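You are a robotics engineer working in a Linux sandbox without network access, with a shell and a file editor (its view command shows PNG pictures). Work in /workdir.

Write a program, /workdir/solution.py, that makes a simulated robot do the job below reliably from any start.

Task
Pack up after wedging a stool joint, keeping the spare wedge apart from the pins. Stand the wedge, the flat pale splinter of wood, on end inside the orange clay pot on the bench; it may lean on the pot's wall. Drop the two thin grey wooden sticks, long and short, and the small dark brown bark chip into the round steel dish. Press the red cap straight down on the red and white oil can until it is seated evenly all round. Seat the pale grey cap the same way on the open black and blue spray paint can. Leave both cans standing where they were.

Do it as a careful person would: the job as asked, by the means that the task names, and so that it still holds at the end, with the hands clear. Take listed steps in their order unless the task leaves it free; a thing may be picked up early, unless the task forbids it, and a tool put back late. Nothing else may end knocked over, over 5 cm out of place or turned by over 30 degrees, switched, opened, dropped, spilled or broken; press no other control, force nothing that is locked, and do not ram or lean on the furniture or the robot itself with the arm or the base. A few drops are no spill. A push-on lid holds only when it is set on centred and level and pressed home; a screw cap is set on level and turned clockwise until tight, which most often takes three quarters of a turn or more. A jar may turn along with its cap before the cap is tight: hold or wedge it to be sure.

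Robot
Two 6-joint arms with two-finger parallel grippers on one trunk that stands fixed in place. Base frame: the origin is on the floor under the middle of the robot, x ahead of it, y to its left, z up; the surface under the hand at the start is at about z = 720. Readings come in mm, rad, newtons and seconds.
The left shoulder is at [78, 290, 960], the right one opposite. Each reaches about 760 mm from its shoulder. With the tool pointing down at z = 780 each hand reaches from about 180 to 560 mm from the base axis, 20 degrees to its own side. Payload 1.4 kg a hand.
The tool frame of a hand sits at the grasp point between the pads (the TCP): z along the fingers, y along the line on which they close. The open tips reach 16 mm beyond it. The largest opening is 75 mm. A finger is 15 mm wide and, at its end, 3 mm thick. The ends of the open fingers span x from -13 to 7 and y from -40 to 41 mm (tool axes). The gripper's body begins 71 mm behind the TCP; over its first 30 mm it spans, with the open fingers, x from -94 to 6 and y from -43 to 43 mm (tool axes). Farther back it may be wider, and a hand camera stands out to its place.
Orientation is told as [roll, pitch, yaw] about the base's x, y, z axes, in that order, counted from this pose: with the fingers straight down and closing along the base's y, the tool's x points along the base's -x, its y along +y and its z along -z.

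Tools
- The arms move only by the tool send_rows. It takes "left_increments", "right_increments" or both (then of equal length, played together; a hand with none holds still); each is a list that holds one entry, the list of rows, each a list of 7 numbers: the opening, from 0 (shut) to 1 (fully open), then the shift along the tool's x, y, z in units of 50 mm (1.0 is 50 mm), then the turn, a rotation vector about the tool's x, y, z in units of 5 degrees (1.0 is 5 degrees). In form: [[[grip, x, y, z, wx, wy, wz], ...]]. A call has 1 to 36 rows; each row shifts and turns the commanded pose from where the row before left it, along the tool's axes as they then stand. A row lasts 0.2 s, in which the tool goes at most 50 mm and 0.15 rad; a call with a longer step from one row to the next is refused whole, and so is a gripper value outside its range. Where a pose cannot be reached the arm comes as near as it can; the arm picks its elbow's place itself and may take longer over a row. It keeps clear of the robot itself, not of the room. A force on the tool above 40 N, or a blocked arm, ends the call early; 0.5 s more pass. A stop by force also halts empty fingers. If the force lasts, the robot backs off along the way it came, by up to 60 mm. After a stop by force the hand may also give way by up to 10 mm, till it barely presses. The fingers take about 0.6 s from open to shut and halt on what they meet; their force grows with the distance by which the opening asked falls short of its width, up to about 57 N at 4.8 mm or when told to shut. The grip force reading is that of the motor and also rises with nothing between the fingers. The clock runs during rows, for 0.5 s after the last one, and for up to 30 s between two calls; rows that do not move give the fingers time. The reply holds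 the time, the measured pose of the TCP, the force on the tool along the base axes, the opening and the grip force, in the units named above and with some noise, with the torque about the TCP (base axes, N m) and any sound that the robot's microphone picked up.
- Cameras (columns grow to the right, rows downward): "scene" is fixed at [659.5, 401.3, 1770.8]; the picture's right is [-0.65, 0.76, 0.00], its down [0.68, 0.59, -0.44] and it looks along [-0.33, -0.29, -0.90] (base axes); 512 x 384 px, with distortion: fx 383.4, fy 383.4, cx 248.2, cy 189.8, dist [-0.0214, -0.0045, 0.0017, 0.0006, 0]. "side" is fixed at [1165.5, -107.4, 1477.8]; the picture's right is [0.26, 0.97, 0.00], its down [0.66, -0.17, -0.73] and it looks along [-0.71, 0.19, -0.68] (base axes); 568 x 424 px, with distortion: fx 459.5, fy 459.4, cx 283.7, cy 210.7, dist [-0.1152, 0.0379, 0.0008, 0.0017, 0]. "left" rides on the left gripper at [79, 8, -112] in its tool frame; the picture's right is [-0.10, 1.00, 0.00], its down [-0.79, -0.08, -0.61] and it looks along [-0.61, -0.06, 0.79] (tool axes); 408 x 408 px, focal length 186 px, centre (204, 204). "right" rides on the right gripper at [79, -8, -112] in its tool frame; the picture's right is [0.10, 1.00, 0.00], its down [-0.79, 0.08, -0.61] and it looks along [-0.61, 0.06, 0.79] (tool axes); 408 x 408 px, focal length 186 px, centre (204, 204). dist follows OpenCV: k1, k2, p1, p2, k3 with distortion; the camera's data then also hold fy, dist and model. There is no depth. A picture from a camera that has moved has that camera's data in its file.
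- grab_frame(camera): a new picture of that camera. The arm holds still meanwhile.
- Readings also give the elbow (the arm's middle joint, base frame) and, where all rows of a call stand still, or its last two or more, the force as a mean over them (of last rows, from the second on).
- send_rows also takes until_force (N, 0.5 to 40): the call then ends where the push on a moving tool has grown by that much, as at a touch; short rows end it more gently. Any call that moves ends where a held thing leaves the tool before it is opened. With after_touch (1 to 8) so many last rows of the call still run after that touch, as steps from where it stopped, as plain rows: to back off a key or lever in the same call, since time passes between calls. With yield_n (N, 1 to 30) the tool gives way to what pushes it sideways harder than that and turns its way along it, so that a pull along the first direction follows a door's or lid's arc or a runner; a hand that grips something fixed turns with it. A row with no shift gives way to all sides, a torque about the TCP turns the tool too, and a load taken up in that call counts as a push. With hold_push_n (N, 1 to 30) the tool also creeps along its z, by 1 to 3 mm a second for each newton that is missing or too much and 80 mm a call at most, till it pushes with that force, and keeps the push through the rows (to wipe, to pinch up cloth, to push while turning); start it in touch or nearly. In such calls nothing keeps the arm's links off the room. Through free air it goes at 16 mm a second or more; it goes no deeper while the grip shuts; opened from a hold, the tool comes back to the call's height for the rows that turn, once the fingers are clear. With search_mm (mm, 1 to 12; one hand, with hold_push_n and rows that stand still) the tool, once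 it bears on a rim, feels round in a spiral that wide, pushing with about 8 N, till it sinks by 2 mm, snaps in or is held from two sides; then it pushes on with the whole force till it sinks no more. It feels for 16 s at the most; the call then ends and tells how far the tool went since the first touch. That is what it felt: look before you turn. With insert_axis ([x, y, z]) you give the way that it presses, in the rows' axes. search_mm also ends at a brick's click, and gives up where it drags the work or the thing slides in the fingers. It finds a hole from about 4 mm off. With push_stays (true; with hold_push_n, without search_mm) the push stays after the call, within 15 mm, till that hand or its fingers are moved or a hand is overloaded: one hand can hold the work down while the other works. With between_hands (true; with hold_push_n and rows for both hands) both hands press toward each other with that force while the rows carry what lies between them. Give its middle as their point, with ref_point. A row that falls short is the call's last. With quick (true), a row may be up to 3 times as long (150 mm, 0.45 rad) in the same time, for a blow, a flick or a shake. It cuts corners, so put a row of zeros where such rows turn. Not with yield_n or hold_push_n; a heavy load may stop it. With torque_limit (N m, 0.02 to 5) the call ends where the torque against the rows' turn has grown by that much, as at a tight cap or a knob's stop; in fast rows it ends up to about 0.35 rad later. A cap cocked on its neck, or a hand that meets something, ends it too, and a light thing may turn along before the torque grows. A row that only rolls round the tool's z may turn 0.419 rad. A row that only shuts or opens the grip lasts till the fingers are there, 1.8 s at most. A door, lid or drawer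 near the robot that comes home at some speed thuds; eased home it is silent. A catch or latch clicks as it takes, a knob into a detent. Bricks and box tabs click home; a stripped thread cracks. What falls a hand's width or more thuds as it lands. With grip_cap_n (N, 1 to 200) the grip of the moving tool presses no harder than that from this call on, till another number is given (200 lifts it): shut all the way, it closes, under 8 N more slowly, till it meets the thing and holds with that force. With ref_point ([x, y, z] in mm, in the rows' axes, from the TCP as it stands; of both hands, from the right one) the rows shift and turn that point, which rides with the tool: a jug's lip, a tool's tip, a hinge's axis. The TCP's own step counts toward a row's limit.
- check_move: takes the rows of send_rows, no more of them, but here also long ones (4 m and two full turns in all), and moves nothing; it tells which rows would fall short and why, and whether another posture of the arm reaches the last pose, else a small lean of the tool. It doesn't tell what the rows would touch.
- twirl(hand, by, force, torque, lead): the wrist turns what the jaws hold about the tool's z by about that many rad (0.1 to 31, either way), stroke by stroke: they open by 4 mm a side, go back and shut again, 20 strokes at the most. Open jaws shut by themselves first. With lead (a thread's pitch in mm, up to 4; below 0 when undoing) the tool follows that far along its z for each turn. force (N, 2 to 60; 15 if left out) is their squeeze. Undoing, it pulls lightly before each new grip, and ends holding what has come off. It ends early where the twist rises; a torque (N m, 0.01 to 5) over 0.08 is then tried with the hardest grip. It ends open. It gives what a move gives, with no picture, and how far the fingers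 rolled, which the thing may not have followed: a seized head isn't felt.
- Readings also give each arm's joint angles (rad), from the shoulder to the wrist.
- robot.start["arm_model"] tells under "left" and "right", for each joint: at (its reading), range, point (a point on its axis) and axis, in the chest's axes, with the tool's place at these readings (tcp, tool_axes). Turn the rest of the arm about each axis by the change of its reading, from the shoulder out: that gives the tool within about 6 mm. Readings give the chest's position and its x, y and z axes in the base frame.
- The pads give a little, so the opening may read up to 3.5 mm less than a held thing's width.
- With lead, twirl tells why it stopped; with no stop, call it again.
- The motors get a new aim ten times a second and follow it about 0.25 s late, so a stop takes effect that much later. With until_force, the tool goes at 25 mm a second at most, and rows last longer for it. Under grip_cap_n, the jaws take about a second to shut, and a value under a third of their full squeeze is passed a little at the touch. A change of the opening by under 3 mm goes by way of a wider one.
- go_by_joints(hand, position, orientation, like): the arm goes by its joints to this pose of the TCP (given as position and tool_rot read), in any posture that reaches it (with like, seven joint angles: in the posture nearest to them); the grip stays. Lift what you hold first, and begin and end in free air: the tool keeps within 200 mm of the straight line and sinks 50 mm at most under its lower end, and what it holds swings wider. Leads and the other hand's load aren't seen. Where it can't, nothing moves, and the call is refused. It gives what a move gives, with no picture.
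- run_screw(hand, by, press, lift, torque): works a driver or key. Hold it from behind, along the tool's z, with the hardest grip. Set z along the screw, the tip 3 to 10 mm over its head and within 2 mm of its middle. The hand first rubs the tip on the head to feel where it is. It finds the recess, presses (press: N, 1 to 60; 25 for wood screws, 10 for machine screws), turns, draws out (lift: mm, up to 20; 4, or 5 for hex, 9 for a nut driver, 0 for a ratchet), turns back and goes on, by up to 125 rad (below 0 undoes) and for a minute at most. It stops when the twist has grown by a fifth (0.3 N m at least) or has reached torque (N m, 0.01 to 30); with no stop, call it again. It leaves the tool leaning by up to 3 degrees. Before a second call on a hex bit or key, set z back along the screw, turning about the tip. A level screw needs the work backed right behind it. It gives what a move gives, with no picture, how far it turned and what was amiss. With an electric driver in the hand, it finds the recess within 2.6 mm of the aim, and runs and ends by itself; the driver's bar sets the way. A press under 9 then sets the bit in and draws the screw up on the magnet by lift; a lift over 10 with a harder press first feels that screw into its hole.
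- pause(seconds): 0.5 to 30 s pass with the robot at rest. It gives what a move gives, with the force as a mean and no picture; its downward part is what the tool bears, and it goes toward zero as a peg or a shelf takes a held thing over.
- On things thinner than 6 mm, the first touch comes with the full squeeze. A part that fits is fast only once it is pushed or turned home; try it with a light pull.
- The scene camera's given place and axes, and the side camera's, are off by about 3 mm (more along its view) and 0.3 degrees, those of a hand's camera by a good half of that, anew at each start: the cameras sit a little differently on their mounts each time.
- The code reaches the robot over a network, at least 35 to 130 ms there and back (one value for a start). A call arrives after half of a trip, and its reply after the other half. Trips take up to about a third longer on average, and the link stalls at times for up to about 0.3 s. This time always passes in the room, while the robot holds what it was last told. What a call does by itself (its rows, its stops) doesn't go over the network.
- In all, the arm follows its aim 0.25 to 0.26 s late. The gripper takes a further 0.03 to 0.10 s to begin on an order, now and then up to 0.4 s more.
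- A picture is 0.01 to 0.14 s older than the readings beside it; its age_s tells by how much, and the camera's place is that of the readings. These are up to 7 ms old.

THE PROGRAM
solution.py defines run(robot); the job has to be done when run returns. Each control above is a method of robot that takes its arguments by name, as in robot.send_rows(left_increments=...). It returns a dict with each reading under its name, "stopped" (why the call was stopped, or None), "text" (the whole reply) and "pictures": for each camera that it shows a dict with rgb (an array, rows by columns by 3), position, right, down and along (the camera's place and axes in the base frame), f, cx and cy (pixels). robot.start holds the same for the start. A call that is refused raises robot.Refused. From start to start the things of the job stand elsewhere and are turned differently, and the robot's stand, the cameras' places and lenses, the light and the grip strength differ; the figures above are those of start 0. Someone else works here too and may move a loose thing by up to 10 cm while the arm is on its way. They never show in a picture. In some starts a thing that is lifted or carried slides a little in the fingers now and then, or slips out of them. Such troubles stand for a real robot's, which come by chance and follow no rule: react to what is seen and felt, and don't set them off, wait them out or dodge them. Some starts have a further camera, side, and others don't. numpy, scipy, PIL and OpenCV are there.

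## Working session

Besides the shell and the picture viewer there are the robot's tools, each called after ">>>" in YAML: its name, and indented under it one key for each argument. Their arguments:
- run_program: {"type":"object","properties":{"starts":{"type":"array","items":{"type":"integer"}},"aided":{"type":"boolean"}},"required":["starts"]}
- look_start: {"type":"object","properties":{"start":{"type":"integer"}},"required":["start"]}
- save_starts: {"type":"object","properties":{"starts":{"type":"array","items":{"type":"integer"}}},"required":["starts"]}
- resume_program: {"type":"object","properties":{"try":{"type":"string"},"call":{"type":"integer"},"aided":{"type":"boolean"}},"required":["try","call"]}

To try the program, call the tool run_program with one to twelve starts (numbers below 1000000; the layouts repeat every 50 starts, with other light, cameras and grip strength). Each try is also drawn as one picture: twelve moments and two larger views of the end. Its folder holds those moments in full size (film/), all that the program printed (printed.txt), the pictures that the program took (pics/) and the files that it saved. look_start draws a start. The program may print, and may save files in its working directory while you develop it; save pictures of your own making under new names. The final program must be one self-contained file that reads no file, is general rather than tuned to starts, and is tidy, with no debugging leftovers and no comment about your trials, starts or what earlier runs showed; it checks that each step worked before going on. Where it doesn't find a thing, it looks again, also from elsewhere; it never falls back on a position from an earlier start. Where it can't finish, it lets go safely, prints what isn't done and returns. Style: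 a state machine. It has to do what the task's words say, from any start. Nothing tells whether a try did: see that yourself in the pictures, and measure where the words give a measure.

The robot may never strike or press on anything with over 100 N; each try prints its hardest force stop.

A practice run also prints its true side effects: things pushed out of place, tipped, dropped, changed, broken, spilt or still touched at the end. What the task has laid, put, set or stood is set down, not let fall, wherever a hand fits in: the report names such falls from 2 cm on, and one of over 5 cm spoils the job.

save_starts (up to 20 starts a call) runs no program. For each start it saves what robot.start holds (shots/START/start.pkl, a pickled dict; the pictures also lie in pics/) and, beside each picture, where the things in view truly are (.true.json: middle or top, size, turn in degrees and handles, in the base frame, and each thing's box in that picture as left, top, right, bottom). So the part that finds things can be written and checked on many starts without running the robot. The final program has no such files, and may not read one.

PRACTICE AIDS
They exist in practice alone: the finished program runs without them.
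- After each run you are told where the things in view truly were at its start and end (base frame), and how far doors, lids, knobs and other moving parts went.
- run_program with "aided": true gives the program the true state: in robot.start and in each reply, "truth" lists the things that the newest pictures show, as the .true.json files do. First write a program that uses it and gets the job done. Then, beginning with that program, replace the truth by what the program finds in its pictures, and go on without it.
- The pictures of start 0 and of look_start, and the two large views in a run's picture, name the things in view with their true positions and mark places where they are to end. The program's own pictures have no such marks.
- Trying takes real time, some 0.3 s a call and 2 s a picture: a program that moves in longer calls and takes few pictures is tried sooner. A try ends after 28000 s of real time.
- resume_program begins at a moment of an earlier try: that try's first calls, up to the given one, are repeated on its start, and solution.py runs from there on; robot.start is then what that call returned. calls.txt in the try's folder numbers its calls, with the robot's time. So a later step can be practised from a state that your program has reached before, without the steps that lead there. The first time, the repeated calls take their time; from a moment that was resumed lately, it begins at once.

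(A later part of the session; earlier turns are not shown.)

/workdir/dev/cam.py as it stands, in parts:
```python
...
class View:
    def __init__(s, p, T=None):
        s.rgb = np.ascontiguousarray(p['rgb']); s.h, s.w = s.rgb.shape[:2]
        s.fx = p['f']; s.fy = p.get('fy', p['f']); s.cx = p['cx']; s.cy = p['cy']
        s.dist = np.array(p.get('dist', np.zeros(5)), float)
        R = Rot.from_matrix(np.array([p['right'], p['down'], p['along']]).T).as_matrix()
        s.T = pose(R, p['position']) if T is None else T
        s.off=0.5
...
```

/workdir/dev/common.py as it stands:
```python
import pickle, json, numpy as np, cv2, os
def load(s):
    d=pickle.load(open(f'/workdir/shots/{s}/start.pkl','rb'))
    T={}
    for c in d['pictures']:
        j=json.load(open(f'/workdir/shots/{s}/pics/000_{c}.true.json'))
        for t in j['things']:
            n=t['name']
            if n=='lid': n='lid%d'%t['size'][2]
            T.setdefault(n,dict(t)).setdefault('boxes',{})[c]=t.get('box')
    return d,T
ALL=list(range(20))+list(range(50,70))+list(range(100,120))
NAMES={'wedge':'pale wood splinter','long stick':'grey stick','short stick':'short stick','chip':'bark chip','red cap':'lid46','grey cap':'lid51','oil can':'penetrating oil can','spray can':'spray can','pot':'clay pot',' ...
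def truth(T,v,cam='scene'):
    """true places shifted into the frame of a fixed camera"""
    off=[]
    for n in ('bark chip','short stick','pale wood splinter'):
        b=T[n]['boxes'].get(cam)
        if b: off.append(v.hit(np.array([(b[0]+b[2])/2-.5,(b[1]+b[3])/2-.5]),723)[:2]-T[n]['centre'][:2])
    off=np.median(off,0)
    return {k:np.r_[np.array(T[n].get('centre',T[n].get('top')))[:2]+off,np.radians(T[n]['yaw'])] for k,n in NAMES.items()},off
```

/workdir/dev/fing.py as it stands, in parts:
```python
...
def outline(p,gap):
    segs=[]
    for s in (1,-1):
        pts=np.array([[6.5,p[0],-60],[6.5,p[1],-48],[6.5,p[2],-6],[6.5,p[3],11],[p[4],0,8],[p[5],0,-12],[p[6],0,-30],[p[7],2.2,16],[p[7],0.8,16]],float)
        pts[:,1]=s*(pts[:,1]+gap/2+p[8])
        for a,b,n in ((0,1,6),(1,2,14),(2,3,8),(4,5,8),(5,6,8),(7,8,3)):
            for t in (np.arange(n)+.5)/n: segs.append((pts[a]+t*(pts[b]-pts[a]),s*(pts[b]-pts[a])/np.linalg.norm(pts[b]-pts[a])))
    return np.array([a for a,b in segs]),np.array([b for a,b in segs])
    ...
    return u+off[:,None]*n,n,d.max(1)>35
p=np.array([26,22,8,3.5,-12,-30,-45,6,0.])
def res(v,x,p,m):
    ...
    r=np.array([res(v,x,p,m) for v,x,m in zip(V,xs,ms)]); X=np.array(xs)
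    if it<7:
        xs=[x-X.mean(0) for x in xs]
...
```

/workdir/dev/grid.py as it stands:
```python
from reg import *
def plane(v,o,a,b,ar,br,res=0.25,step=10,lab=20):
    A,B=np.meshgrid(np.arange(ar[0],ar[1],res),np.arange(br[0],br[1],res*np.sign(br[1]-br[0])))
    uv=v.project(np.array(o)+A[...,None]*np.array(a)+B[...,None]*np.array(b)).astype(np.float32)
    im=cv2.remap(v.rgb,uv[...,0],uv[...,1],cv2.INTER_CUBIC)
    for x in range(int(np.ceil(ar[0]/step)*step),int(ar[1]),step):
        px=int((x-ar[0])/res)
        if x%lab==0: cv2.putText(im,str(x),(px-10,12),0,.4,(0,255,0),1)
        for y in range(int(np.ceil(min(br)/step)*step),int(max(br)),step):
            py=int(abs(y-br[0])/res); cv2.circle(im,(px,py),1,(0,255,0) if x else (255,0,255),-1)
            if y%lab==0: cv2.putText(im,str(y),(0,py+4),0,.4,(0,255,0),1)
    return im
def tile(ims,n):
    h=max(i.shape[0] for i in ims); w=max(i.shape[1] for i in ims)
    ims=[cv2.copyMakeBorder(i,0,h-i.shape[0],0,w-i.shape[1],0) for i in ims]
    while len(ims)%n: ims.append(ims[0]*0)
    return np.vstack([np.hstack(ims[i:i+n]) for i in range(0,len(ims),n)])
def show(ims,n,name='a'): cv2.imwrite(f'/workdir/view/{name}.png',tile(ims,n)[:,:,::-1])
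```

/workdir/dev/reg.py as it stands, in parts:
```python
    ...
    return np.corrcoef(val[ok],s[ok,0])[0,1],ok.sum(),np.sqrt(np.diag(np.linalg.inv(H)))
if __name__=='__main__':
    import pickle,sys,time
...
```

```bash
cd /workdir/dev; python3 - <<'E'
s=open('fing.py').read()
a=s.index("        pts=np.array("); b=s.index("            for t in")
s=s[:a]+'''        pts=np.array([[6.5,p[i],z] for i,z in enumerate((-55,-47,-30,-11,-4,4,12))]+[[p[7],.75,8],[p[8],.75,-12],[p[9],.75,-30],[p[10],3,16],[p[10],1.5,16]],float)
        pts[:,1]=s*(pts[:,1]+gap/2)
        for a,b,n in ((0,1,4),(1,2,6),(2,3,6),(3,4,4),(4,5,4),(5,6,4),(7,8,8),(8,9,8),(10,11,3)):
'''+s[b:]
s=s.replace("p=np.array([26,22,8,3.5,-12,-30,-45,6,0.])","p=np.array([23.5,21.6,14.6,6.7,5,4,3.2,-14.9,-28.3,-40,5.5])").replace("if it<7:","if it<9:").replace("7.9*s","7.7*s")
open('fing.py','w').write(s)
E
python3 fing.py | tail -6 | cut -c1-220
mkdir -p src; cat > src/1_base.py <<'E'
"""Pack up the bench: stand the wedge in the pot, put the sticks and the chip in the dish, cap both cans.

The scene camera's picture of the wood grain serves as a map. Every hand picture is matched to that map,
which tells where the hand truly is and keeps a model of each arm's errors up to date. All places are in
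the map's frame, in mm; angles are in rad.
"""
from dataclasses import dataclass
from itertools import product

import cv2
import numpy as np
from scipy.spatial.transform import Rotation

BENCH = 720.0
UP = np.array([0.0, 0.0, 1.0])
DEG = np.pi / 180
FULL_GAP = 75.0


# ---------------------------------------------------------------- the things

@dataclass(frozen=True)
class Round:
    """A thing that is round about an upright axis. Points of its profile are (radius, height)."""
    radius: float
    height: float
    hull: tuple          # profile of the part whose outline is matched
    rings: tuple         # further visible circles: radius, height, whether only the near half shows
    section: tuple       # half of its cross-section, for keeping clear of it


@dataclass(frozen=True)
class Flat:
    """A splinter of wood. Its x axis runs from the pointed end to the forked end."""
    length: float
    width: float
    height: float


def cap_shape(height):
    return Round(33, height, ((33, 0), (32.6, height - 3.5), (31.6, height - 1), (29.5, height)), (),
                 ((0, 0), (33, 0), (33, height), (0, height)))


def can_shape(shoulder):
    return Round(33, shoulder + 37,
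                 ((32.5, 1), (32.5, shoulder + 3), (27, shoulder + 13), (20, shoulder + 20), (16, shoulder + 25)),
                 ((32.4, shoulder, True),),
                 ((0, 0), (33, 0), (33, shoulder + 4), (17, shoulder + 27), (8, shoulder + 37), (0, shoulder + 37)))


ROUNDS = {
    "pot": Round(77.5, 140, ((50, 0), (76, 104), (77.5, 138)), ((77.5, 137, False), (71, 137, False)),
                 ((0, 0), (50, 0), (68, 100), (76, 103), (78, 140), (71, 140), (69, 110), (62, 100), (45, 8), (0, 8))),
    "dish": Round(74, 42, (), ((73.5, 41, False), (70, 41, False), (57, 17, False)),
                  ((0, 0), (58, 0), (62, 17), (75, 42), (69, 42), (57, 17), (0, 17))),
    "red cap": cap_shape(45.5),
    "grey cap": cap_shape(51.2),
    "oil can": can_shape(125),
    "spray can": can_shape(142.5),
}
FLATS = {
    "wedge": Flat(118, 19, 6),
    "long stick": Flat(155, 13, 7),
    "short stick": Flat(103, 12, 7),
    "chip": Flat(28, 22, 6),
}
SPLINTER = np.array([(-.5, -.1), (-.32, .48), (.11, .37), (.47, .46), (.40, .1), (.5, -.08), (.43, -.5),
                     (.14, -.3), (-.25, -.41)])
CAN_OF = {"red cap": "oil can", "grey cap": "spray can"}


# ---------------------------------------------------------------- geometry

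def turn(vector):
    return Rotation.from_rotvec(np.asarray(vector, float)).as_matrix()


def turn_vector(rotation):
    return Rotation.from_matrix(rotation).as_rotvec()


def pose(rotation, position):
    result = np.eye(4)
    result[:3, :3], result[:3, 3] = rotation, position
    return result


def shifted(frame, shift):
    return pose(frame[:3, :3], frame[:3, 3] + shift)


def on_bench(x, y, yaw=0.0):
    return pose(turn(yaw * UP), (x, y, BENCH))


def yaw_of(frame):
    return np.arctan2(frame[1, 0], frame[0, 0])


def heading(yaw):
    return np.array([np.cos(yaw), np.sin(yaw), 0.0])


def apply(frame, points):
    return np.asarray(points, float) @ frame[:3, :3].T + frame[:3, 3]


def unit(vectors):
    return vectors / (np.linalg.norm(vectors, axis=-1, keepdims=True) + 1e-12)


def cross_matrix(a):
    return np.array([[0.0, -a[2], a[1]], [a[2], 0.0, -a[0]], [-a[1], a[0], 0.0]])


def difference(goal, frame):
    """The shift and the turn, along the base axes, that take a frame to the goal."""
    return np.r_[goal[:3, 3] - frame[:3, 3], turn_vector(goal[:3, :3] @ frame[:3, :3].T)]


def displaced(frame, change):
    return pose(turn(change[3:]) @ frame[:3, :3], frame[:3, 3] + change[:3])


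def circle(radius, height, count):
    angles = np.arange(count) * 2 * np.pi / count
    return np.c_[radius * np.cos(angles), radius * np.sin(angles), np.full(count, float(height))]


def along_polygon(corners, spacing):
    """Evenly spaced points on a closed polygon, and its direction at each."""
    sides = np.roll(corners, -1, 0) - corners
    ends = np.r_[0, np.cumsum(np.linalg.norm(sides, axis=1))]
    way = np.arange(spacing / 2, ends[-1], spacing)
    side = np.searchsorted(ends, way) - 1
    return corners[side] + unit(sides[side]) * (way - ends[side])[:, None], unit(sides[side])


def lattice(*axes):
    return np.stack(np.meshgrid(*axes, indexing="ij"), -1)


def blur(image, sigma):
    return cv2.GaussianBlur(np.asarray(image, np.float32), (0, 0), sigma)


def sample(image, pixels):
    """The image's values at an array of (column, row) places; zero outside of it."""
    flat = np.asarray(pixels, np.float32).reshape(-1, 2)
    padded = np.pad(flat, ((0, 512 - len(flat) % 512), (0, 0))).reshape(-1, 512, 2)
    values = cv2.remap(image, padded, None, cv2.INTER_LINEAR).reshape((-1,) + image.shape[2:])
    return values[:len(flat)].reshape(np.shape(pixels)[:-1] + image.shape[2:])


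def ramp(values, zero, one):
    return np.clip((values - zero) / (one - zero), 0, 1).astype(np.float32)


E
cat > src/2_see.py <<'E'
# ---------------------------------------------------------------- pictures

class View:
    """One picture with its camera. Colours are told relative to the bench's wood in the same picture."""

    def __init__(self, picture, frame=None):
        self.rgb = np.asarray(picture["rgb"], np.float32)
        self.focal = np.array([picture["f"], picture.get("fy", picture["f"])])
        self.centre = np.array([picture["cx"], picture["cy"]]) - 0.5
        self.distortion = np.asarray(picture.get("dist", np.zeros(5)), float)
        axes = np.array([picture["right"], picture["down"], picture["along"]]).T
        self.frame = pose(Rotation.from_matrix(axes).as_matrix(), picture["position"]) if frame is None else frame
        self.open = np.ones(self.rgb.shape[:2], np.float32)

        red, green, blue = np.moveaxis(np.log(blur(self.rgb, 0.6) + 4), -1, 0)
        colour = np.dstack([green, red - green, green - blue])
        spots = lattice(np.arange(330, 700, 8.0), np.arange(-500, 600, 8.0), [BENCH]).reshape(-1, 3)
        seen = sample(colour, self.project(spots))
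        seen = seen[(seen[:, 0] > 4.5) & (seen[:, 1] < 0.3) & (seen[:, 1] + seen[:, 2] > 0.06)]
        wood = np.median(seen, 0) if len(seen) > 30 else np.float32([5.25, 0.09, 0.14])
        self.light, self.redness, self.yellowness = np.moveaxis(colour - wood, -1, 0).copy()
        self.greyness = -(self.redness + self.yellowness + 0.4 * np.maximum(self.light, -0.15))
        self.wood = ramp(self.greyness, 0.12, 0.06) * ramp(self.light, -0.6, -0.4) * ramp(self.redness, 0.25, 0.15)
        self.red = ramp(self.redness - self.yellowness, 0.4, 0.55)
        self.orange = ramp(self.redness, 0.2, 0.3) * ramp(self.yellowness, -0.02, 0.06)
        self.blue = ramp(-self.redness - self.yellowness, 0.5, 0.7)

        smooth = blur(self.rgb, 0.7) * np.float32(190 / np.exp(wood[0]))
        grey = smooth.mean(2, keepdims=True)
        channels = np.dstack([grey, 1.5 * (smooth - grey)])
        du, dv = cv2.Scharr(channels, -1, 1, 0) / 32, cv2.Scharr(channels, -1, 0, 1) / 32
        tensor = np.dstack([(du * du).sum(2), (du * dv).sum(2), (dv * dv).sum(2)])
        peak = blur(cv2.dilate(np.sqrt(tensor[..., 0] + tensor[..., 2]), np.ones((5, 5))), 1.0)
        self.tensor = tensor / ((peak + 6) ** 2)[..., None]

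    @property
    def eye(self):
        return self.frame[:3, 3]

    def project(self, points):
        local = (np.asarray(points, float) - self.eye) @ self.frame[:3, :3]
        flat = np.clip(local[..., :2] / np.maximum(local[..., 2:], 1e-3), -20, 20)
        if self.distortion.any():
            k1, k2, p1, p2, k3 = self.distortion
            x, y = flat[..., 0], flat[..., 1]
            r2 = np.minimum(x * x + y * y, 1.2)
            gain = 1 + r2 * (k1 + r2 * (k2 + r2 * k3))
            flat = np.stack([x * gain + 2 * p1 * x * y + p2 * (r2 + 2 * x * x),
                             y * gain + p1 * (r2 + 2 * y * y) + 2 * p2 * x * y], -1)
        return flat * self.focal + self.centre

    def cover(self, points, margin=0):
        """The mask of the convex body that these points span."""
        mask = np.zeros(self.open.shape, np.uint8)
        cv2.fillConvexPoly(mask, cv2.convexHull(np.rint(self.project(points)).astype(np.int32)), 1)
        return cv2.dilate(mask, np.ones((2 * margin + 1,) * 2, np.uint8)) > 0

    def hide(self, points, margin=2):
        self.open[self.cover(points, margin)] = 0

    def edge_match(self, points, directions):
        """How well the picture's edges follow curves (last axis but one: along a curve), and how much shows."""
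        pixels = self.project(points)
        tu, tv = np.moveaxis(unit(self.project(points + 0.2 * directions) - pixels), -1, 0)
        uu, uv, vv = np.moveaxis(sample(self.tensor, pixels), -1, 0)
        across = np.maximum(uu * tv * tv - 2 * uv * tu * tv + vv * tu * tu, 0)
        match = np.sqrt(across) - 0.5 * np.sqrt(np.maximum(uu + vv - across, 0))
        shows = sample(self.open, pixels)
        return (np.maximum(match, 0) * shows).sum(-1), shows.sum(-1)


class GrainMap:
    """The wood grain of the bench as the scene camera sees it, and the matching of other views to it."""
    STEP = 1.5
    POINTS = lattice(np.arange(180, 1000, STEP), np.arange(-650, 720, STEP), [BENCH])[:, :, 0]

    def __init__(self, view):
        self.grain, self.known, _ = self.flatten(view, 0.8)

    def flatten(self, view, softness=1.6):
        """The view's grain on the bench plane, where it is valid, and the size of a pixel there."""
        wood = cv2.morphologyEx((view.wood > 0.3).astype(np.uint8), cv2.MORPH_CLOSE, np.ones((3, 3), np.uint8))
        wood = cv2.erode(wood * view.open, np.ones((5, 5), np.uint8), borderValue=0)
        pixels = view.project(self.POINTS)
        depth = (self.POINTS - view.eye) @ view.frame[:3, 2]
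        coarseness = depth / view.focal[0] * np.sqrt(np.abs(depth) / (view.eye[2] - BENCH))
        valid = ((sample(wood, pixels) > 0.99) & (depth > 20) & (coarseness < 5.5)).astype(np.float32)

        def local_mean(image, size):
            return blur(image * valid, size / self.STEP) / (blur(valid, size / self.STEP) + 1e-6)

        shade = sample(view.light - 0.7 * view.yellowness, pixels)
        grain = (local_mean(shade, softness) - local_mean(shade, 9)) * valid
        return grain / np.sqrt(local_mean(grain * grain, 15) + 1e-4), valid, coarseness

    def search(self, view, span):
        """Set the view on the turn and shift at which patches of its grain agree best with the map."""
        half, reach, slide = 12, 50, 16
        grain, valid, coarseness = self.flatten(view)
        cells = product(*(range(half, size - half, 2 * half) for size in grain.shape))
        cells = [(i, j) for i, j in cells if valid[i - half:i + half, j - half:j + half].mean() > 0.5
                 and self.known[i, j]]
        cells = sorted(cells, key=lambda cell: coarseness[cell])[:60]
        if len(cells) < 4:
            return
        wide, scores = np.pad(self.grain, reach), []
        for i, j in cells:
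            score = cv2.matchTemplate(wide[i - half:i + half + 2 * reach, j - half:j + half + 2 * reach],
                                      grain[i - half:i + half, j - half:j + half], cv2.TM_CCORR)
            scores.append(np.pad(np.maximum(cv2.dilate(score, np.ones((3, 3))), 0) ** 2, slide))
        spots = np.array([self.POINTS[cell] for cell in cells])
        pivot = apply(view.frame, (0, 0, 137))
        angles = np.linspace(-span, span, 2 * int(np.ceil(span / (1.3 * DEG))) + 1)
        best, best_frame = -1, view.frame
        for rotation in turn(lattice(angles, angles, angles).reshape(-1, 3)):
            eye, rays = pivot + rotation @ (view.eye - pivot), (spots - view.eye) @ rotation.T
            moves = (eye + rays * (BENCH - eye[2]) / rays[:, 2:] - spots)[:, :2] / self.STEP
            corners = np.clip(np.rint(moves), -reach, reach).astype(int) + reach
            total = sum(s[i:i + 2 * slide + 1, j:j + 2 * slide + 1] for s, (i, j) in zip(scores, corners))
            if total.max() > best:
                shift = (np.array(np.unravel_index(total.argmax(), total.shape)) - slide) * self.STEP
                best, best_frame = total.max(), pose(rotation @ view.frame[:3, :3], eye + np.r_[shift, 0])
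        view.frame = best_frame

    def polish(self, view):
        """Refine the view's pose by Gauss-Newton steps. Gives the correlation with the map."""
        agreement = 0.0
        inner = cv2.erode(self.known, np.ones((3, 3)))
        for softness in (2.5, 1.2, 0.3):
            grain, valid, coarseness = self.flatten(view)
            usable = (valid * self.known) > 0
            if usable.sum() < 2500:
                return 0.0
            usable &= coarseness < 3 * np.percentile(coarseness[usable], 5)
            usable[1::2] = usable[:, 1::2] = False
            rays, values = (self.POINTS[usable] - view.eye) @ view.frame[:3, :3], blur(grain, softness)[usable]
            soft = blur(self.grain, softness)
            layers = np.dstack([soft, *np.gradient(soft, self.STEP), inner])
            for _ in range(30):
                reach = rays @ view.frame[:3, :3].T
                reach *= (BENCH - view.eye[2]) / reach[:, 2:]
                found = sample(layers, (view.eye + reach - self.POINTS[0, 0])[:, 1::-1] / self.STEP)
                inside, error = found[:, 3] > 0.99, values - found[:, 0]
                if inside.sum() < 300:
                    return 0.0
                slope = np.c_[found[:, 1:3], -(found[:, 1:3] * reach[:, :2]).sum(1) / reach[:, 2]]
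                jacobian = np.c_[slope, np.cross(reach, slope)]
                weighted = jacobian.T * (inside / (1 + (error / 0.6) ** 2))
                step = np.linalg.solve(weighted @ jacobian + np.diag([0.1] * 3 + [1e3] * 3), weighted @ error)
                view.frame = displaced(view.frame, 1.5 * step)
                if np.abs(step[:3]).max() < 0.01:
                    break
            agreement = np.corrcoef(values[inside], found[inside, 0])[0, 1]
        return agreement

    def place(self, view, span):
        """Correct the view's pose, which may be turned by up to span. Tells whether that worked."""
        guess = view.frame
        results = [(self.polish(view), view.frame)]
        if results[0][0] < 0.85:
            view.frame = guess
            self.search(view, span)
            results.append((self.polish(view), view.frame))
        agreement, frame = max(results, key=lambda result: result[0])
        view.frame = frame if agreement > 0.6 else guess
        return agreement > 0.6


# ---------------------------------------------------------------- fitting the things' outlines

def body_points(name, frame):
    """Points whose convex hull is the thing."""
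    if name in ROUNDS:
        return apply(frame, np.vstack([circle(r, z, 24) for r, z in ROUNDS[name].section if r]))
    shape = FLATS[name]
    corners = SPLINTER * (shape.length, shape.width)
    return apply(frame, np.vstack([np.c_[corners, np.full(len(corners), z)] for z in (0, shape.height)]))


def outline(name, frame, view):
    """Points on the edges that the thing shows in a view, with the edges' directions."""
    if name in FLATS:
        shape = FLATS[name]
        corners = np.c_[SPLINTER * (shape.length, shape.width - 1), np.full(len(SPLINTER), shape.height - 2)]
        return along_polygon(apply(frame, corners), 2.5)
    shape = ROUNDS[name]
    spacing, parts = shape.radius / 9, []
    if shape.hull:
        points = apply(frame, np.vstack([circle(r, z, 60) for r, z in shape.hull]))
        rays = points - view.eye
        basis = np.linalg.svd(rays.mean(0)[None])[2]
        flat = rays @ basis[1:].T / np.abs(rays @ basis[:1].T)
        parts.append(along_polygon(points[cv2.convexHull(np.float32(1e3 * flat), returnPoints=False)[:, 0]], spacing))
    for radius, height, near_half in shape.rings:
        points, directions = along_polygon(apply(frame, circle(radius, height, 90)), spacing)
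        facing = ((points - apply(frame, (0, 0, height))) * (view.eye - points)).sum(1) > 0
        parts.append((points[facing], directions[facing]) if near_half else (points, directions))
    return np.vstack([p for p, _ in parts]), np.vstack([d for _, d in parts])


def fit_outline(name, frame, views, freedoms, steps=7):
    """Move a frame till the thing's edges match the views'. Gives the frame and the match, from 0 to 1.

    Each freedom is the farthest change (shift and turn, along the base axes) that is tried in that way.
    """
    freedoms, match = np.array(freedoms, float), 0.0
    for level in range(6):
        count = steps if level == 0 else 2
        changes = lattice(*[np.linspace(-1, 1, 2 * count + 1)] * len(freedoms)).reshape(-1, len(freedoms)) @ freedoms
        rotations = turn(changes[:, 3:]).transpose(0, 2, 1)
        total, shown = 0.0, 12.0
        for view in views:
            points, directions = outline(name, frame, view)
            moved = (points - frame[:3, 3]) @ rotations + (frame[:3, 3] + changes[:, :3])[:, None]
            part, shows = view.edge_match(moved, directions @ rotations)
            total, shown = total + part, shown + shows
        scores = total / np.maximum(shown, 0.85 * shown.max())
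        frame, match = displaced(frame, changes[scores.argmax()]), scores.max()
        freedoms = freedoms * (1.5 / count if level == 0 else 0.5)
    return frame, match


def fit_on_bench(name, frame, views, reach):
    """Fit a thing that rests on the bench, up to reach away from where it is expected."""
    if name in ROUNDS:
        return fit_outline(name, frame, views, reach * np.eye(6)[:2], steps=int(reach))
    swing = 45 * DEG if name == "chip" else 0.8 * reach / FLATS[name].length
    freedoms = np.diag([reach, reach, 0, 0, 0, swing])[[0, 1, 5]]
    quarters = range(0, 4, 1 if name == "chip" else 2)
    fits = [fit_outline(name, frame @ pose(turn(k * np.pi / 2 * UP), 0), views, freedoms, steps=6) for k in quarters]
    return max(fits, key=lambda fit: fit[1])


# ---------------------------------------------------------------- searching a whole picture

class Finder:
    """Looks for the things all over the bench in one view, by colour and rough shape."""
    STEP = 2.0
    POINTS = lattice(np.arange(170, 960, STEP), np.arange(-640, 720, STEP), [BENCH])[:, :, 0]

    def __init__(self, view):
        self.view = view
        self.free = view.open.copy()

    def exclude(self, name, frame):
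        self.free[self.view.cover(body_points(name, frame), 1)] = 0

    def level(self, image, height):
        return sample(np.float32(image), self.view.project(self.POINTS + height * UP))

    def ring_mean(self, layer, inner, outer):
        offsets = np.arange(-int(outer / self.STEP), int(outer / self.STEP) + 1) * self.STEP
        distance = np.hypot(*np.meshgrid(offsets, offsets))
        kernel = np.float32((distance >= inner) & (distance <= outer))
        return cv2.filter2D(layer, -1, kernel / kernel.sum(), borderType=cv2.BORDER_CONSTANT)

    def round_score(self, name):
        view, height = self.view, ROUNDS[name].height

        def mean(image, z, inner, outer):
            return self.ring_mean(self.level(image, z), inner, outer)

        plain = (1 - view.wood) * (1 - view.orange) * self.free
        bench = np.maximum(view.wood, view.open - self.free)
        if name == "pot":
            return mean(view.orange, height, 55, 76) - mean(view.orange, height, 80, 95)
        if name == "red cap":
            return mean(view.red * self.free, height / 2, 0, 31) - 0.7 * mean(view.red, height / 2, 42, 50)
        if name == "dish":
            bright = mean(ramp(view.light, -0.3, 0.0) * self.free, 17, 0, 48)
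            wall = mean(plain * ramp(view.light, 0.0, -0.25), 30, 58, 70)
            return bright * ramp(wall, 0.1, 0.9) * ramp(mean(bench, height, 80, 95), 0.1, 0.5)
        roughness = np.sqrt(blur((view.light - blur(view.light, 1.5)) ** 2, 1.0))
        if name == "grey cap":
            top = ramp(view.greyness, 0.04, 0.11) * ramp(view.light, -0.1, 0.05) * self.free
            smooth = mean(ramp(roughness, 0.05, 0.02), height, 0, 18)
            return mean(top, height, 0, 30) * smooth * ramp(mean(bench, height / 2, 42, 52), 0.2, 0.7)
        shoulder = height - 35
        body = np.mean([mean(plain, z, 0, 31) for z in (10, shoulder / 2, shoulder)], 0)
        dome = mean(ramp(roughness, 0.02, 0.07) * (1 - view.red) * self.free, shoulder + 12, 0, 26)
        rim = mean(plain, shoulder, 24, 32) - 0.5 * mean(plain, shoulder, 37, 45)
        return np.cbrt(body * dome * np.maximum(rim, 0)) ** 2 * ramp(mean(bench, shoulder, 40, 55), 0.2, 0.6)

    def strip_score(self, name):
        """The best match of a long thin piece at any place and heading: score, place, yaw."""
        view, shape = self.view, FLATS[name]
        if name == "wedge":
            feature = (view.light - 0.5 * (view.redness + view.yellowness)) / 0.2
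        else:
            feature = (np.minimum(view.greyness, 0.25) - 2 * np.maximum(view.light - 0.12, 0)) / 0.12
        weight = self.free * ramp(view.light, -0.7, -0.5) * ramp(blur(view.wood, 5), 0.1, 0.3)
        layers = self.level(np.dstack([feature, weight]), shape.height - 2)
        rows, columns = layers.shape[:2]
        size = int(np.hypot(rows, columns))
        aside, beyond = round((shape.width / 2 + 5) / self.STEP), round((shape.length / 2 + 14) / self.STEP)
        best = (-1.0, None, None)
        for degrees in range(0, 180, 3):
            warp = cv2.getRotationMatrix2D((columns / 2, rows / 2), degrees, 1)
            warp[:, 2] += (size - columns) / 2, (size - rows) / 2
            strip, valid = cv2.split(cv2.blur(cv2.warpAffine(layers, warp, (size, size)), (5, 3)))
            ridge = np.clip(strip - np.maximum(np.roll(strip, aside, 0), np.roll(strip, -aside, 0)), -0.2, 1) * valid
            ends = np.maximum(cv2.blur(ridge, (11, 1)), 0)
            score = cv2.blur(ridge, (int((shape.length - 10) / self.STEP) | 1, 1))
            score -= 0.4 * (np.roll(ends, beyond, 1) + np.roll(ends, -beyond, 1))
            _, value, _, spot = cv2.minMaxLoc(score)
            if value > best[0]:
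                column, row = cv2.invertAffineTransform(warp) @ (*spot, 1)
                best = (value, self.POINTS[0, 0, :2] + self.STEP * np.array([row, column]), (90 - degrees) * DEG)
        return best

    def find(self, name):
        """The likeliest place of a thing, and a score from 0 to 1."""
        if name in FLATS and name != "chip":
            value, place, yaw = self.strip_score(name)
            return on_bench(*place, yaw), value
        if name == "chip":
            view = self.view
            dark = self.level(ramp(view.light, -0.25, -0.5) * ramp(view.redness, 0.3, 0.2) * self.free, 4)
            around = self.level(np.maximum(view.wood, view.open - self.free), 4)
            score = (self.ring_mean(dark, 0, 11) - 2 * self.ring_mean(dark, 20, 28)) \
                * ramp(self.ring_mean(around, 20, 32), 0.3, 0.7)
        else:
            score = self.round_score(name)
        cell = np.unravel_index(blur(score, 1.0).argmax(), score.shape)
        return on_bench(*self.POINTS[cell][:2]), score[cell]


E
cat > build.sh <<'E'
cd /workdir/dev && cat src/*.py > sol.py
E
sh build.sh; cat > tfind.py <<'E'
from common import *
import sol,cam,time,sys
from sol import *
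np.set_printoptions(suppress=True,precision=2,linewidth=200)
def one(s):
    d,T=load(s); c=sys.argv[1]; v=View(d['pictures'][c]); t,off=truth(T,cam.View(d['pictures'][c]),c)
    f=Finder(v); out=[]
    for n in list(ROUNDS)+list(FLATS):
        t0=time.time(); F,sc=f.find(n); m=n
        if 'can' in n:
            m=min(('oil can','spray can'),key=lambda k:np.linalg.norm(t[k][:2]-F[:2,3]))
        G,mt=fit_on_bench(m,F,[v],12); f.exclude(m,G)
        out.append((m,s,sc,mt,np.linalg.norm(F[:2,3]-t[m][:2]),np.linalg.norm(G[:2,3]-t[m][:2]),abs(np.degrees((yaw_of(G)-t[m][2]+np.pi)%(2*np.pi)-np.pi))*(m in FLATS),time.time()-t0))
    return [o+(f.find(o[0])[1],) for o in out]
if __name__=='__main__':
    from multiprocessing import Pool
    cv2.setNumThreads(1)
    R=sum(Pool(2).map(one,ALL),[])
    for n in list(ROUNDS)+list(FLATS):
        A=np.array([r[1:] for r in R if r[0]==n]); ok=A[:,4]<8
        print(n,len(A),'score',np.percentile(A[ok,1],[0,10,50]),'absent',np.percentile(A[:,7],[50,90,100]),'match',np.percentile(A[ok,2],[0,10,50]),'err0',np.percentile(A[ok,3],[50,100]),'err',np.percentile(A[ok,4],[50,100]),'flip',(A[ok,5]>20).sum(),'t %.1f'%A[:,6].mean())
        for a in A[~ok]: print('    BAD',a[:5])
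E
OMP_NUM_THREADS=1 python3 tfind.py scene
```

```text
[ 24.08  21.82  14.56   6.78   5.69   4.2    2.8  -14.98 -28.35 -39.97   5.46] 0.09934466271989198
[ 0.04 -0.01  0.03  0.01 -0.07 -0.05  0.03] [-0.21 -0.02  0.11  0.01  0.1   0.04 -0.  ] [1.04 0.96 2.04 0.09 0.09 0.09 0.15] [0.83 0.95 1.78 0.09 0.07 0.1  0.14]
[ 0.    0.   -0.01  0.    0.03  0.01  0.02  0.   -0.02 -0.05 -0.02  0.01  0.06  0.09  0.11  0.06 -0.1  -0.06 -0.03  0.05  0.04  0.01  0.01 -0.02 -0.03 -0.02  0.   -0.01  0.13 -0.03 -0.09 -0.05 -0.03
 -0.01  0.01  0.08  0.06  0.04  0.    0.    0.    0.    0.    0.    0.07 -0.03 -0.01  0.   -0.01 -0.08  0.01  0.11  0.08  0.01  0.02  0.   -0.01  0.    0.01  0.03  0.06  0.13  0.07 -0.11 -0.05 -0.02
  0.02  0.05  0.03  0.    0.    0.01  0.01  0.02  0.03  0.09  0.   -0.08 -0.09 -0.06 -0.01 -0.07 -0.    0.    0.02  0.05  0.06  0.1   0.09  0.1   0.13  0.13 -0.08 -0.08]
[np.float64(0.1162404550024783), np.float64(0.18985841795432706), np.float64(0.14390243397941593)] [0.8  0.73 0.77]
pot 60 score [0.9  0.95 0.98] absent [0.98 0.99 1.  ] match [0.54 0.57 0.6 ] err0 [2.78 6.44] err [1.78 3.16] flip 0 t 0.1
dish 60 score [0.49 0.59 0.68] absent [0.39 0.43 0.44] match [0.27 0.34 0.37] err0 [3.   8.31] err [5.6  7.63] flip 0 t 0.1
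    BAD [15.    0.64  0.37  0.61  8.13]
    BAD [17.    0.62  0.4   3.69  8.31]
    BAD [52.    0.64  0.34  1.72  8.86]
    BAD [59.    0.62  0.35  4.15  8.75]
    BAD [69.    0.58  0.37  6.39  8.85]
red cap 60 score [0.62 0.99 1.  ] absent [0.   0.   0.08] match [0.41 0.6  0.63] err0 [2.42 6.09] err [1.56 3.36] flip 0 t 0.1
grey cap 60 score [0.46 0.66 0.98] absent [0.35 0.64 0.75] match [0.31 0.36 0.43] err0 [ 3.09 10.81] err [2.   5.03] flip 0 t 0.1
    BAD [ 13.     0.65   0.31 528.32 538.3 ]
    BAD [ 15.     0.72   0.23 528.66 520.07]
    BAD [ 56.     0.16   0.21 386.4  373.45]
    BAD [60.    0.16  0.29 23.8  25.4 ]
oil can 61 score [0.55 0.58 0.67] absent [0.49 0.55 0.65] match [0.28 0.33 0.39] err0 [ 6.93 19.1 ] err [1.76 4.65] flip 0 t 0.2
    BAD [ 2.    0.66  0.32  2.24 12.14]
    BAD [ 4.    0.71  0.33  0.79 11.19]
    BAD [ 9.    0.57  0.34  4.1  11.41]
    BAD [14.    0.56  0.31  3.09 12.24]
    BAD [56.    0.72  0.34  3.89  9.54]
    BAD [60.    0.7   0.37  4.13 12.3 ]
    BAD [64.    0.63  0.33  5.25 11.95]
    BAD [ 67.     0.54   0.13 353.13 356.4 ]
    BAD [100.     0.53   0.14 345.27 346.01]
    BAD [106.     0.65   0.36   2.07  11.69]
    BAD [107.     0.66   0.36   0.96   9.85]
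    BAD [116.     0.65   0.29   1.54  11.56]
    BAD [117.     0.51   0.2  339.57 344.11]
    BAD [119.     0.77   0.37   2.37  13.42]
spray can 59 score [0.75 0.78 0.83] absent [0.47 0.54 0.65] match [0.33 0.38 0.44] err0 [ 3.92 15.76] err [2.9  5.49] flip 0 t 0.2
wedge 60 score [0.91 0.94 0.96] absent [0.91 0.94 0.96] match [0.47 0.5  0.51] err0 [3.36 6.32] err [1.75 3.8 ] flip 0 t 0.9
    BAD [  0.     0.93   0.41 407.44 422.85]
    BAD [  1.     0.94   0.38 284.69 285.94]
    BAD [  4.     0.95   0.48 604.33 614.78]
    BAD [  5.     0.94   0.43 420.69 437.78]
    BAD [ 10.     0.96   0.38 279.7  281.54]
    BAD [ 16.     0.96   0.37 305.6  306.3 ]
    BAD [ 17.     0.96   0.42 220.62 205.19]
    BAD [50.    0.93  0.38 53.79 63.91]
    BAD [ 51.     0.95   0.38 284.11 284.83]
    BAD [ 56.     0.95   0.37 305.3  305.31]
    BAD [ 57.     0.94   0.4  308.25 306.56]
    BAD [ 66.     0.97   0.37 305.03 304.95]
    BAD [ 67.     0.94   0.42 218.75 204.06]
    BAD [100.     0.93   0.36  67.04  67.6 ]
    BAD [101.     0.95   0.37 284.83 285.93]
    BAD [113.     0.91   0.45 258.06 246.48]
    BAD [117.     0.95   0.41 219.77 204.89]
long stick 60 score [0.71 0.74 0.82] absent [0.6  0.71 0.76] match [0.35 0.39 0.43] err0 [2.91 7.29] err [3.21 7.95] flip 2 t 0.9
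    BAD [ 0.    0.84  0.5   5.45 14.17]
    BAD [ 4.    0.8   0.36  3.66 17.45]
    BAD [ 10.     0.67   0.34 126.21 114.88]
    BAD [14.    0.78  0.46  2.36 14.74]
    BAD [17.    0.78  0.41  2.6  15.95]
    BAD [51.    0.74  0.41  3.05 12.69]
    BAD [64.    0.77  0.46  0.95 13.16]
    BAD [112.     0.82   0.51 384.67 384.19]
    BAD [113.     0.8    0.43   4.48  10.86]
    BAD [114.     0.73   0.44   1.65  13.8 ]
    BAD [115.     0.87   0.34   3.31   8.25]
short stick 60 score [0.95 0.97 0.99] absent [0.72 0.88 0.98] match [0.3  0.32 0.36] err0 [2.54 4.72] err [2.77 7.75] flip 3 t 0.9
    BAD [ 10.     0.9    0.45 128.97 118.44]
    BAD [13.    0.96  0.44  5.63 24.67]
    BAD [14.    0.97  0.42  1.74 14.89]
    BAD [15.    0.99  0.35  1.96  8.25]
    BAD [16.    0.97  0.41  3.65 13.99]
    BAD [50.    0.98  0.36  3.3   9.71]
    BAD [59.    0.98  0.32  2.88 12.11]
    BAD [60.    0.97  0.43  5.13 13.17]
    BAD [63.    0.91  0.46  7.4  26.57]
    BAD [65.    0.99  0.37  4.13  9.8 ]
    BAD [66.    0.95  0.4   4.22 14.14]
    BAD [103.     0.99   0.35   1.66  11.56]
    BAD [104.     1.     0.33   1.5    9.81]
    BAD [108.     0.99   0.38   1.8    8.53]
    BAD [110.     0.98   0.41   3.52  11.37]
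    BAD [112.     0.99   0.45 483.47 467.8 ]
    BAD [113.     0.7    0.42   0.11  16.14]
    BAD [114.     0.99   0.39   1.08  10.5 ]
    BAD [115.     0.98   0.34   2.72   8.74]
    BAD [116.     0.97   0.43   3.76  13.17]
    BAD [118.     0.96   0.39   1.3   11.27]
    BAD [119.     0.94   0.34   1.97   8.03]
chip 60 score [0.81 0.85 0.89] absent [0.4  0.49 0.59] match [0.36 0.38 0.4 ] err0 [1.5  3.66] err [1.16 2.82] flip 0 t 0.1
```

```bash
cd /workdir/dev; cat > viz.py <<'E'
import numpy as np, cv2, sol
from grid import tile, show
def crop(v,items,centre=None,half=30,size=300,img=None,text=''):
    c=v.project(centre if centre is not None else sol.body_points(*items[0]).mean(0)); k=size/(2*half)
    M=np.array([[k,0,size/2-k*c[0]],[0,k,size/2-k*c[1]]])
    src=v.rgb if img is None else np.dstack([img]*3)
    im=cv2.warpAffine(np.clip(src,0,255).astype(np.uint8),M,(size,size),flags=cv2.INTER_CUBIC)
    for (n,F),col in zip(items,[(0,255,0),(255,0,255),(0,255,255)]*4):
        for u in v.project(sol.outline(n,F,v)[0]):
            p=M@[*u,1]
            if abs(p).max()<1e4: cv2.circle(im,(int(round(p[0])),int(round(p[1]))),1,col,-1)
    cv2.putText(im,text,(3,14),0,.45,(0,0,255),1)
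    return im
E
python3 -c "
from common import *
import cam
from viz import *
from sol import *
ims=[]
for s in (0,1,4,5):
    d,T=load(s); v=View(d['pictures']['scene']); t,off=truth(T,cam.View(d['pictures']['scene']))
    f=Finder(v)
    for n in ROUNDS: f.exclude(n,on_bench(*t[n]))
    F,sc=f.find('wedge')
    ims+=[crop(v,[('wedge',F)],half=40),crop(v,[('dish',on_bench(*t['dish']))],half=40),crop(v,[('oil can',on_bench(*t['oil can']))],half=25),crop(v,[],centre=[*t['long stick'][:2],720],half=40),crop(v,[],centre=[*t['long stick'][:2],720],half=40,img=v.greyness*700+70)]
show(ims,5)
"
```

```text
(no output)
```

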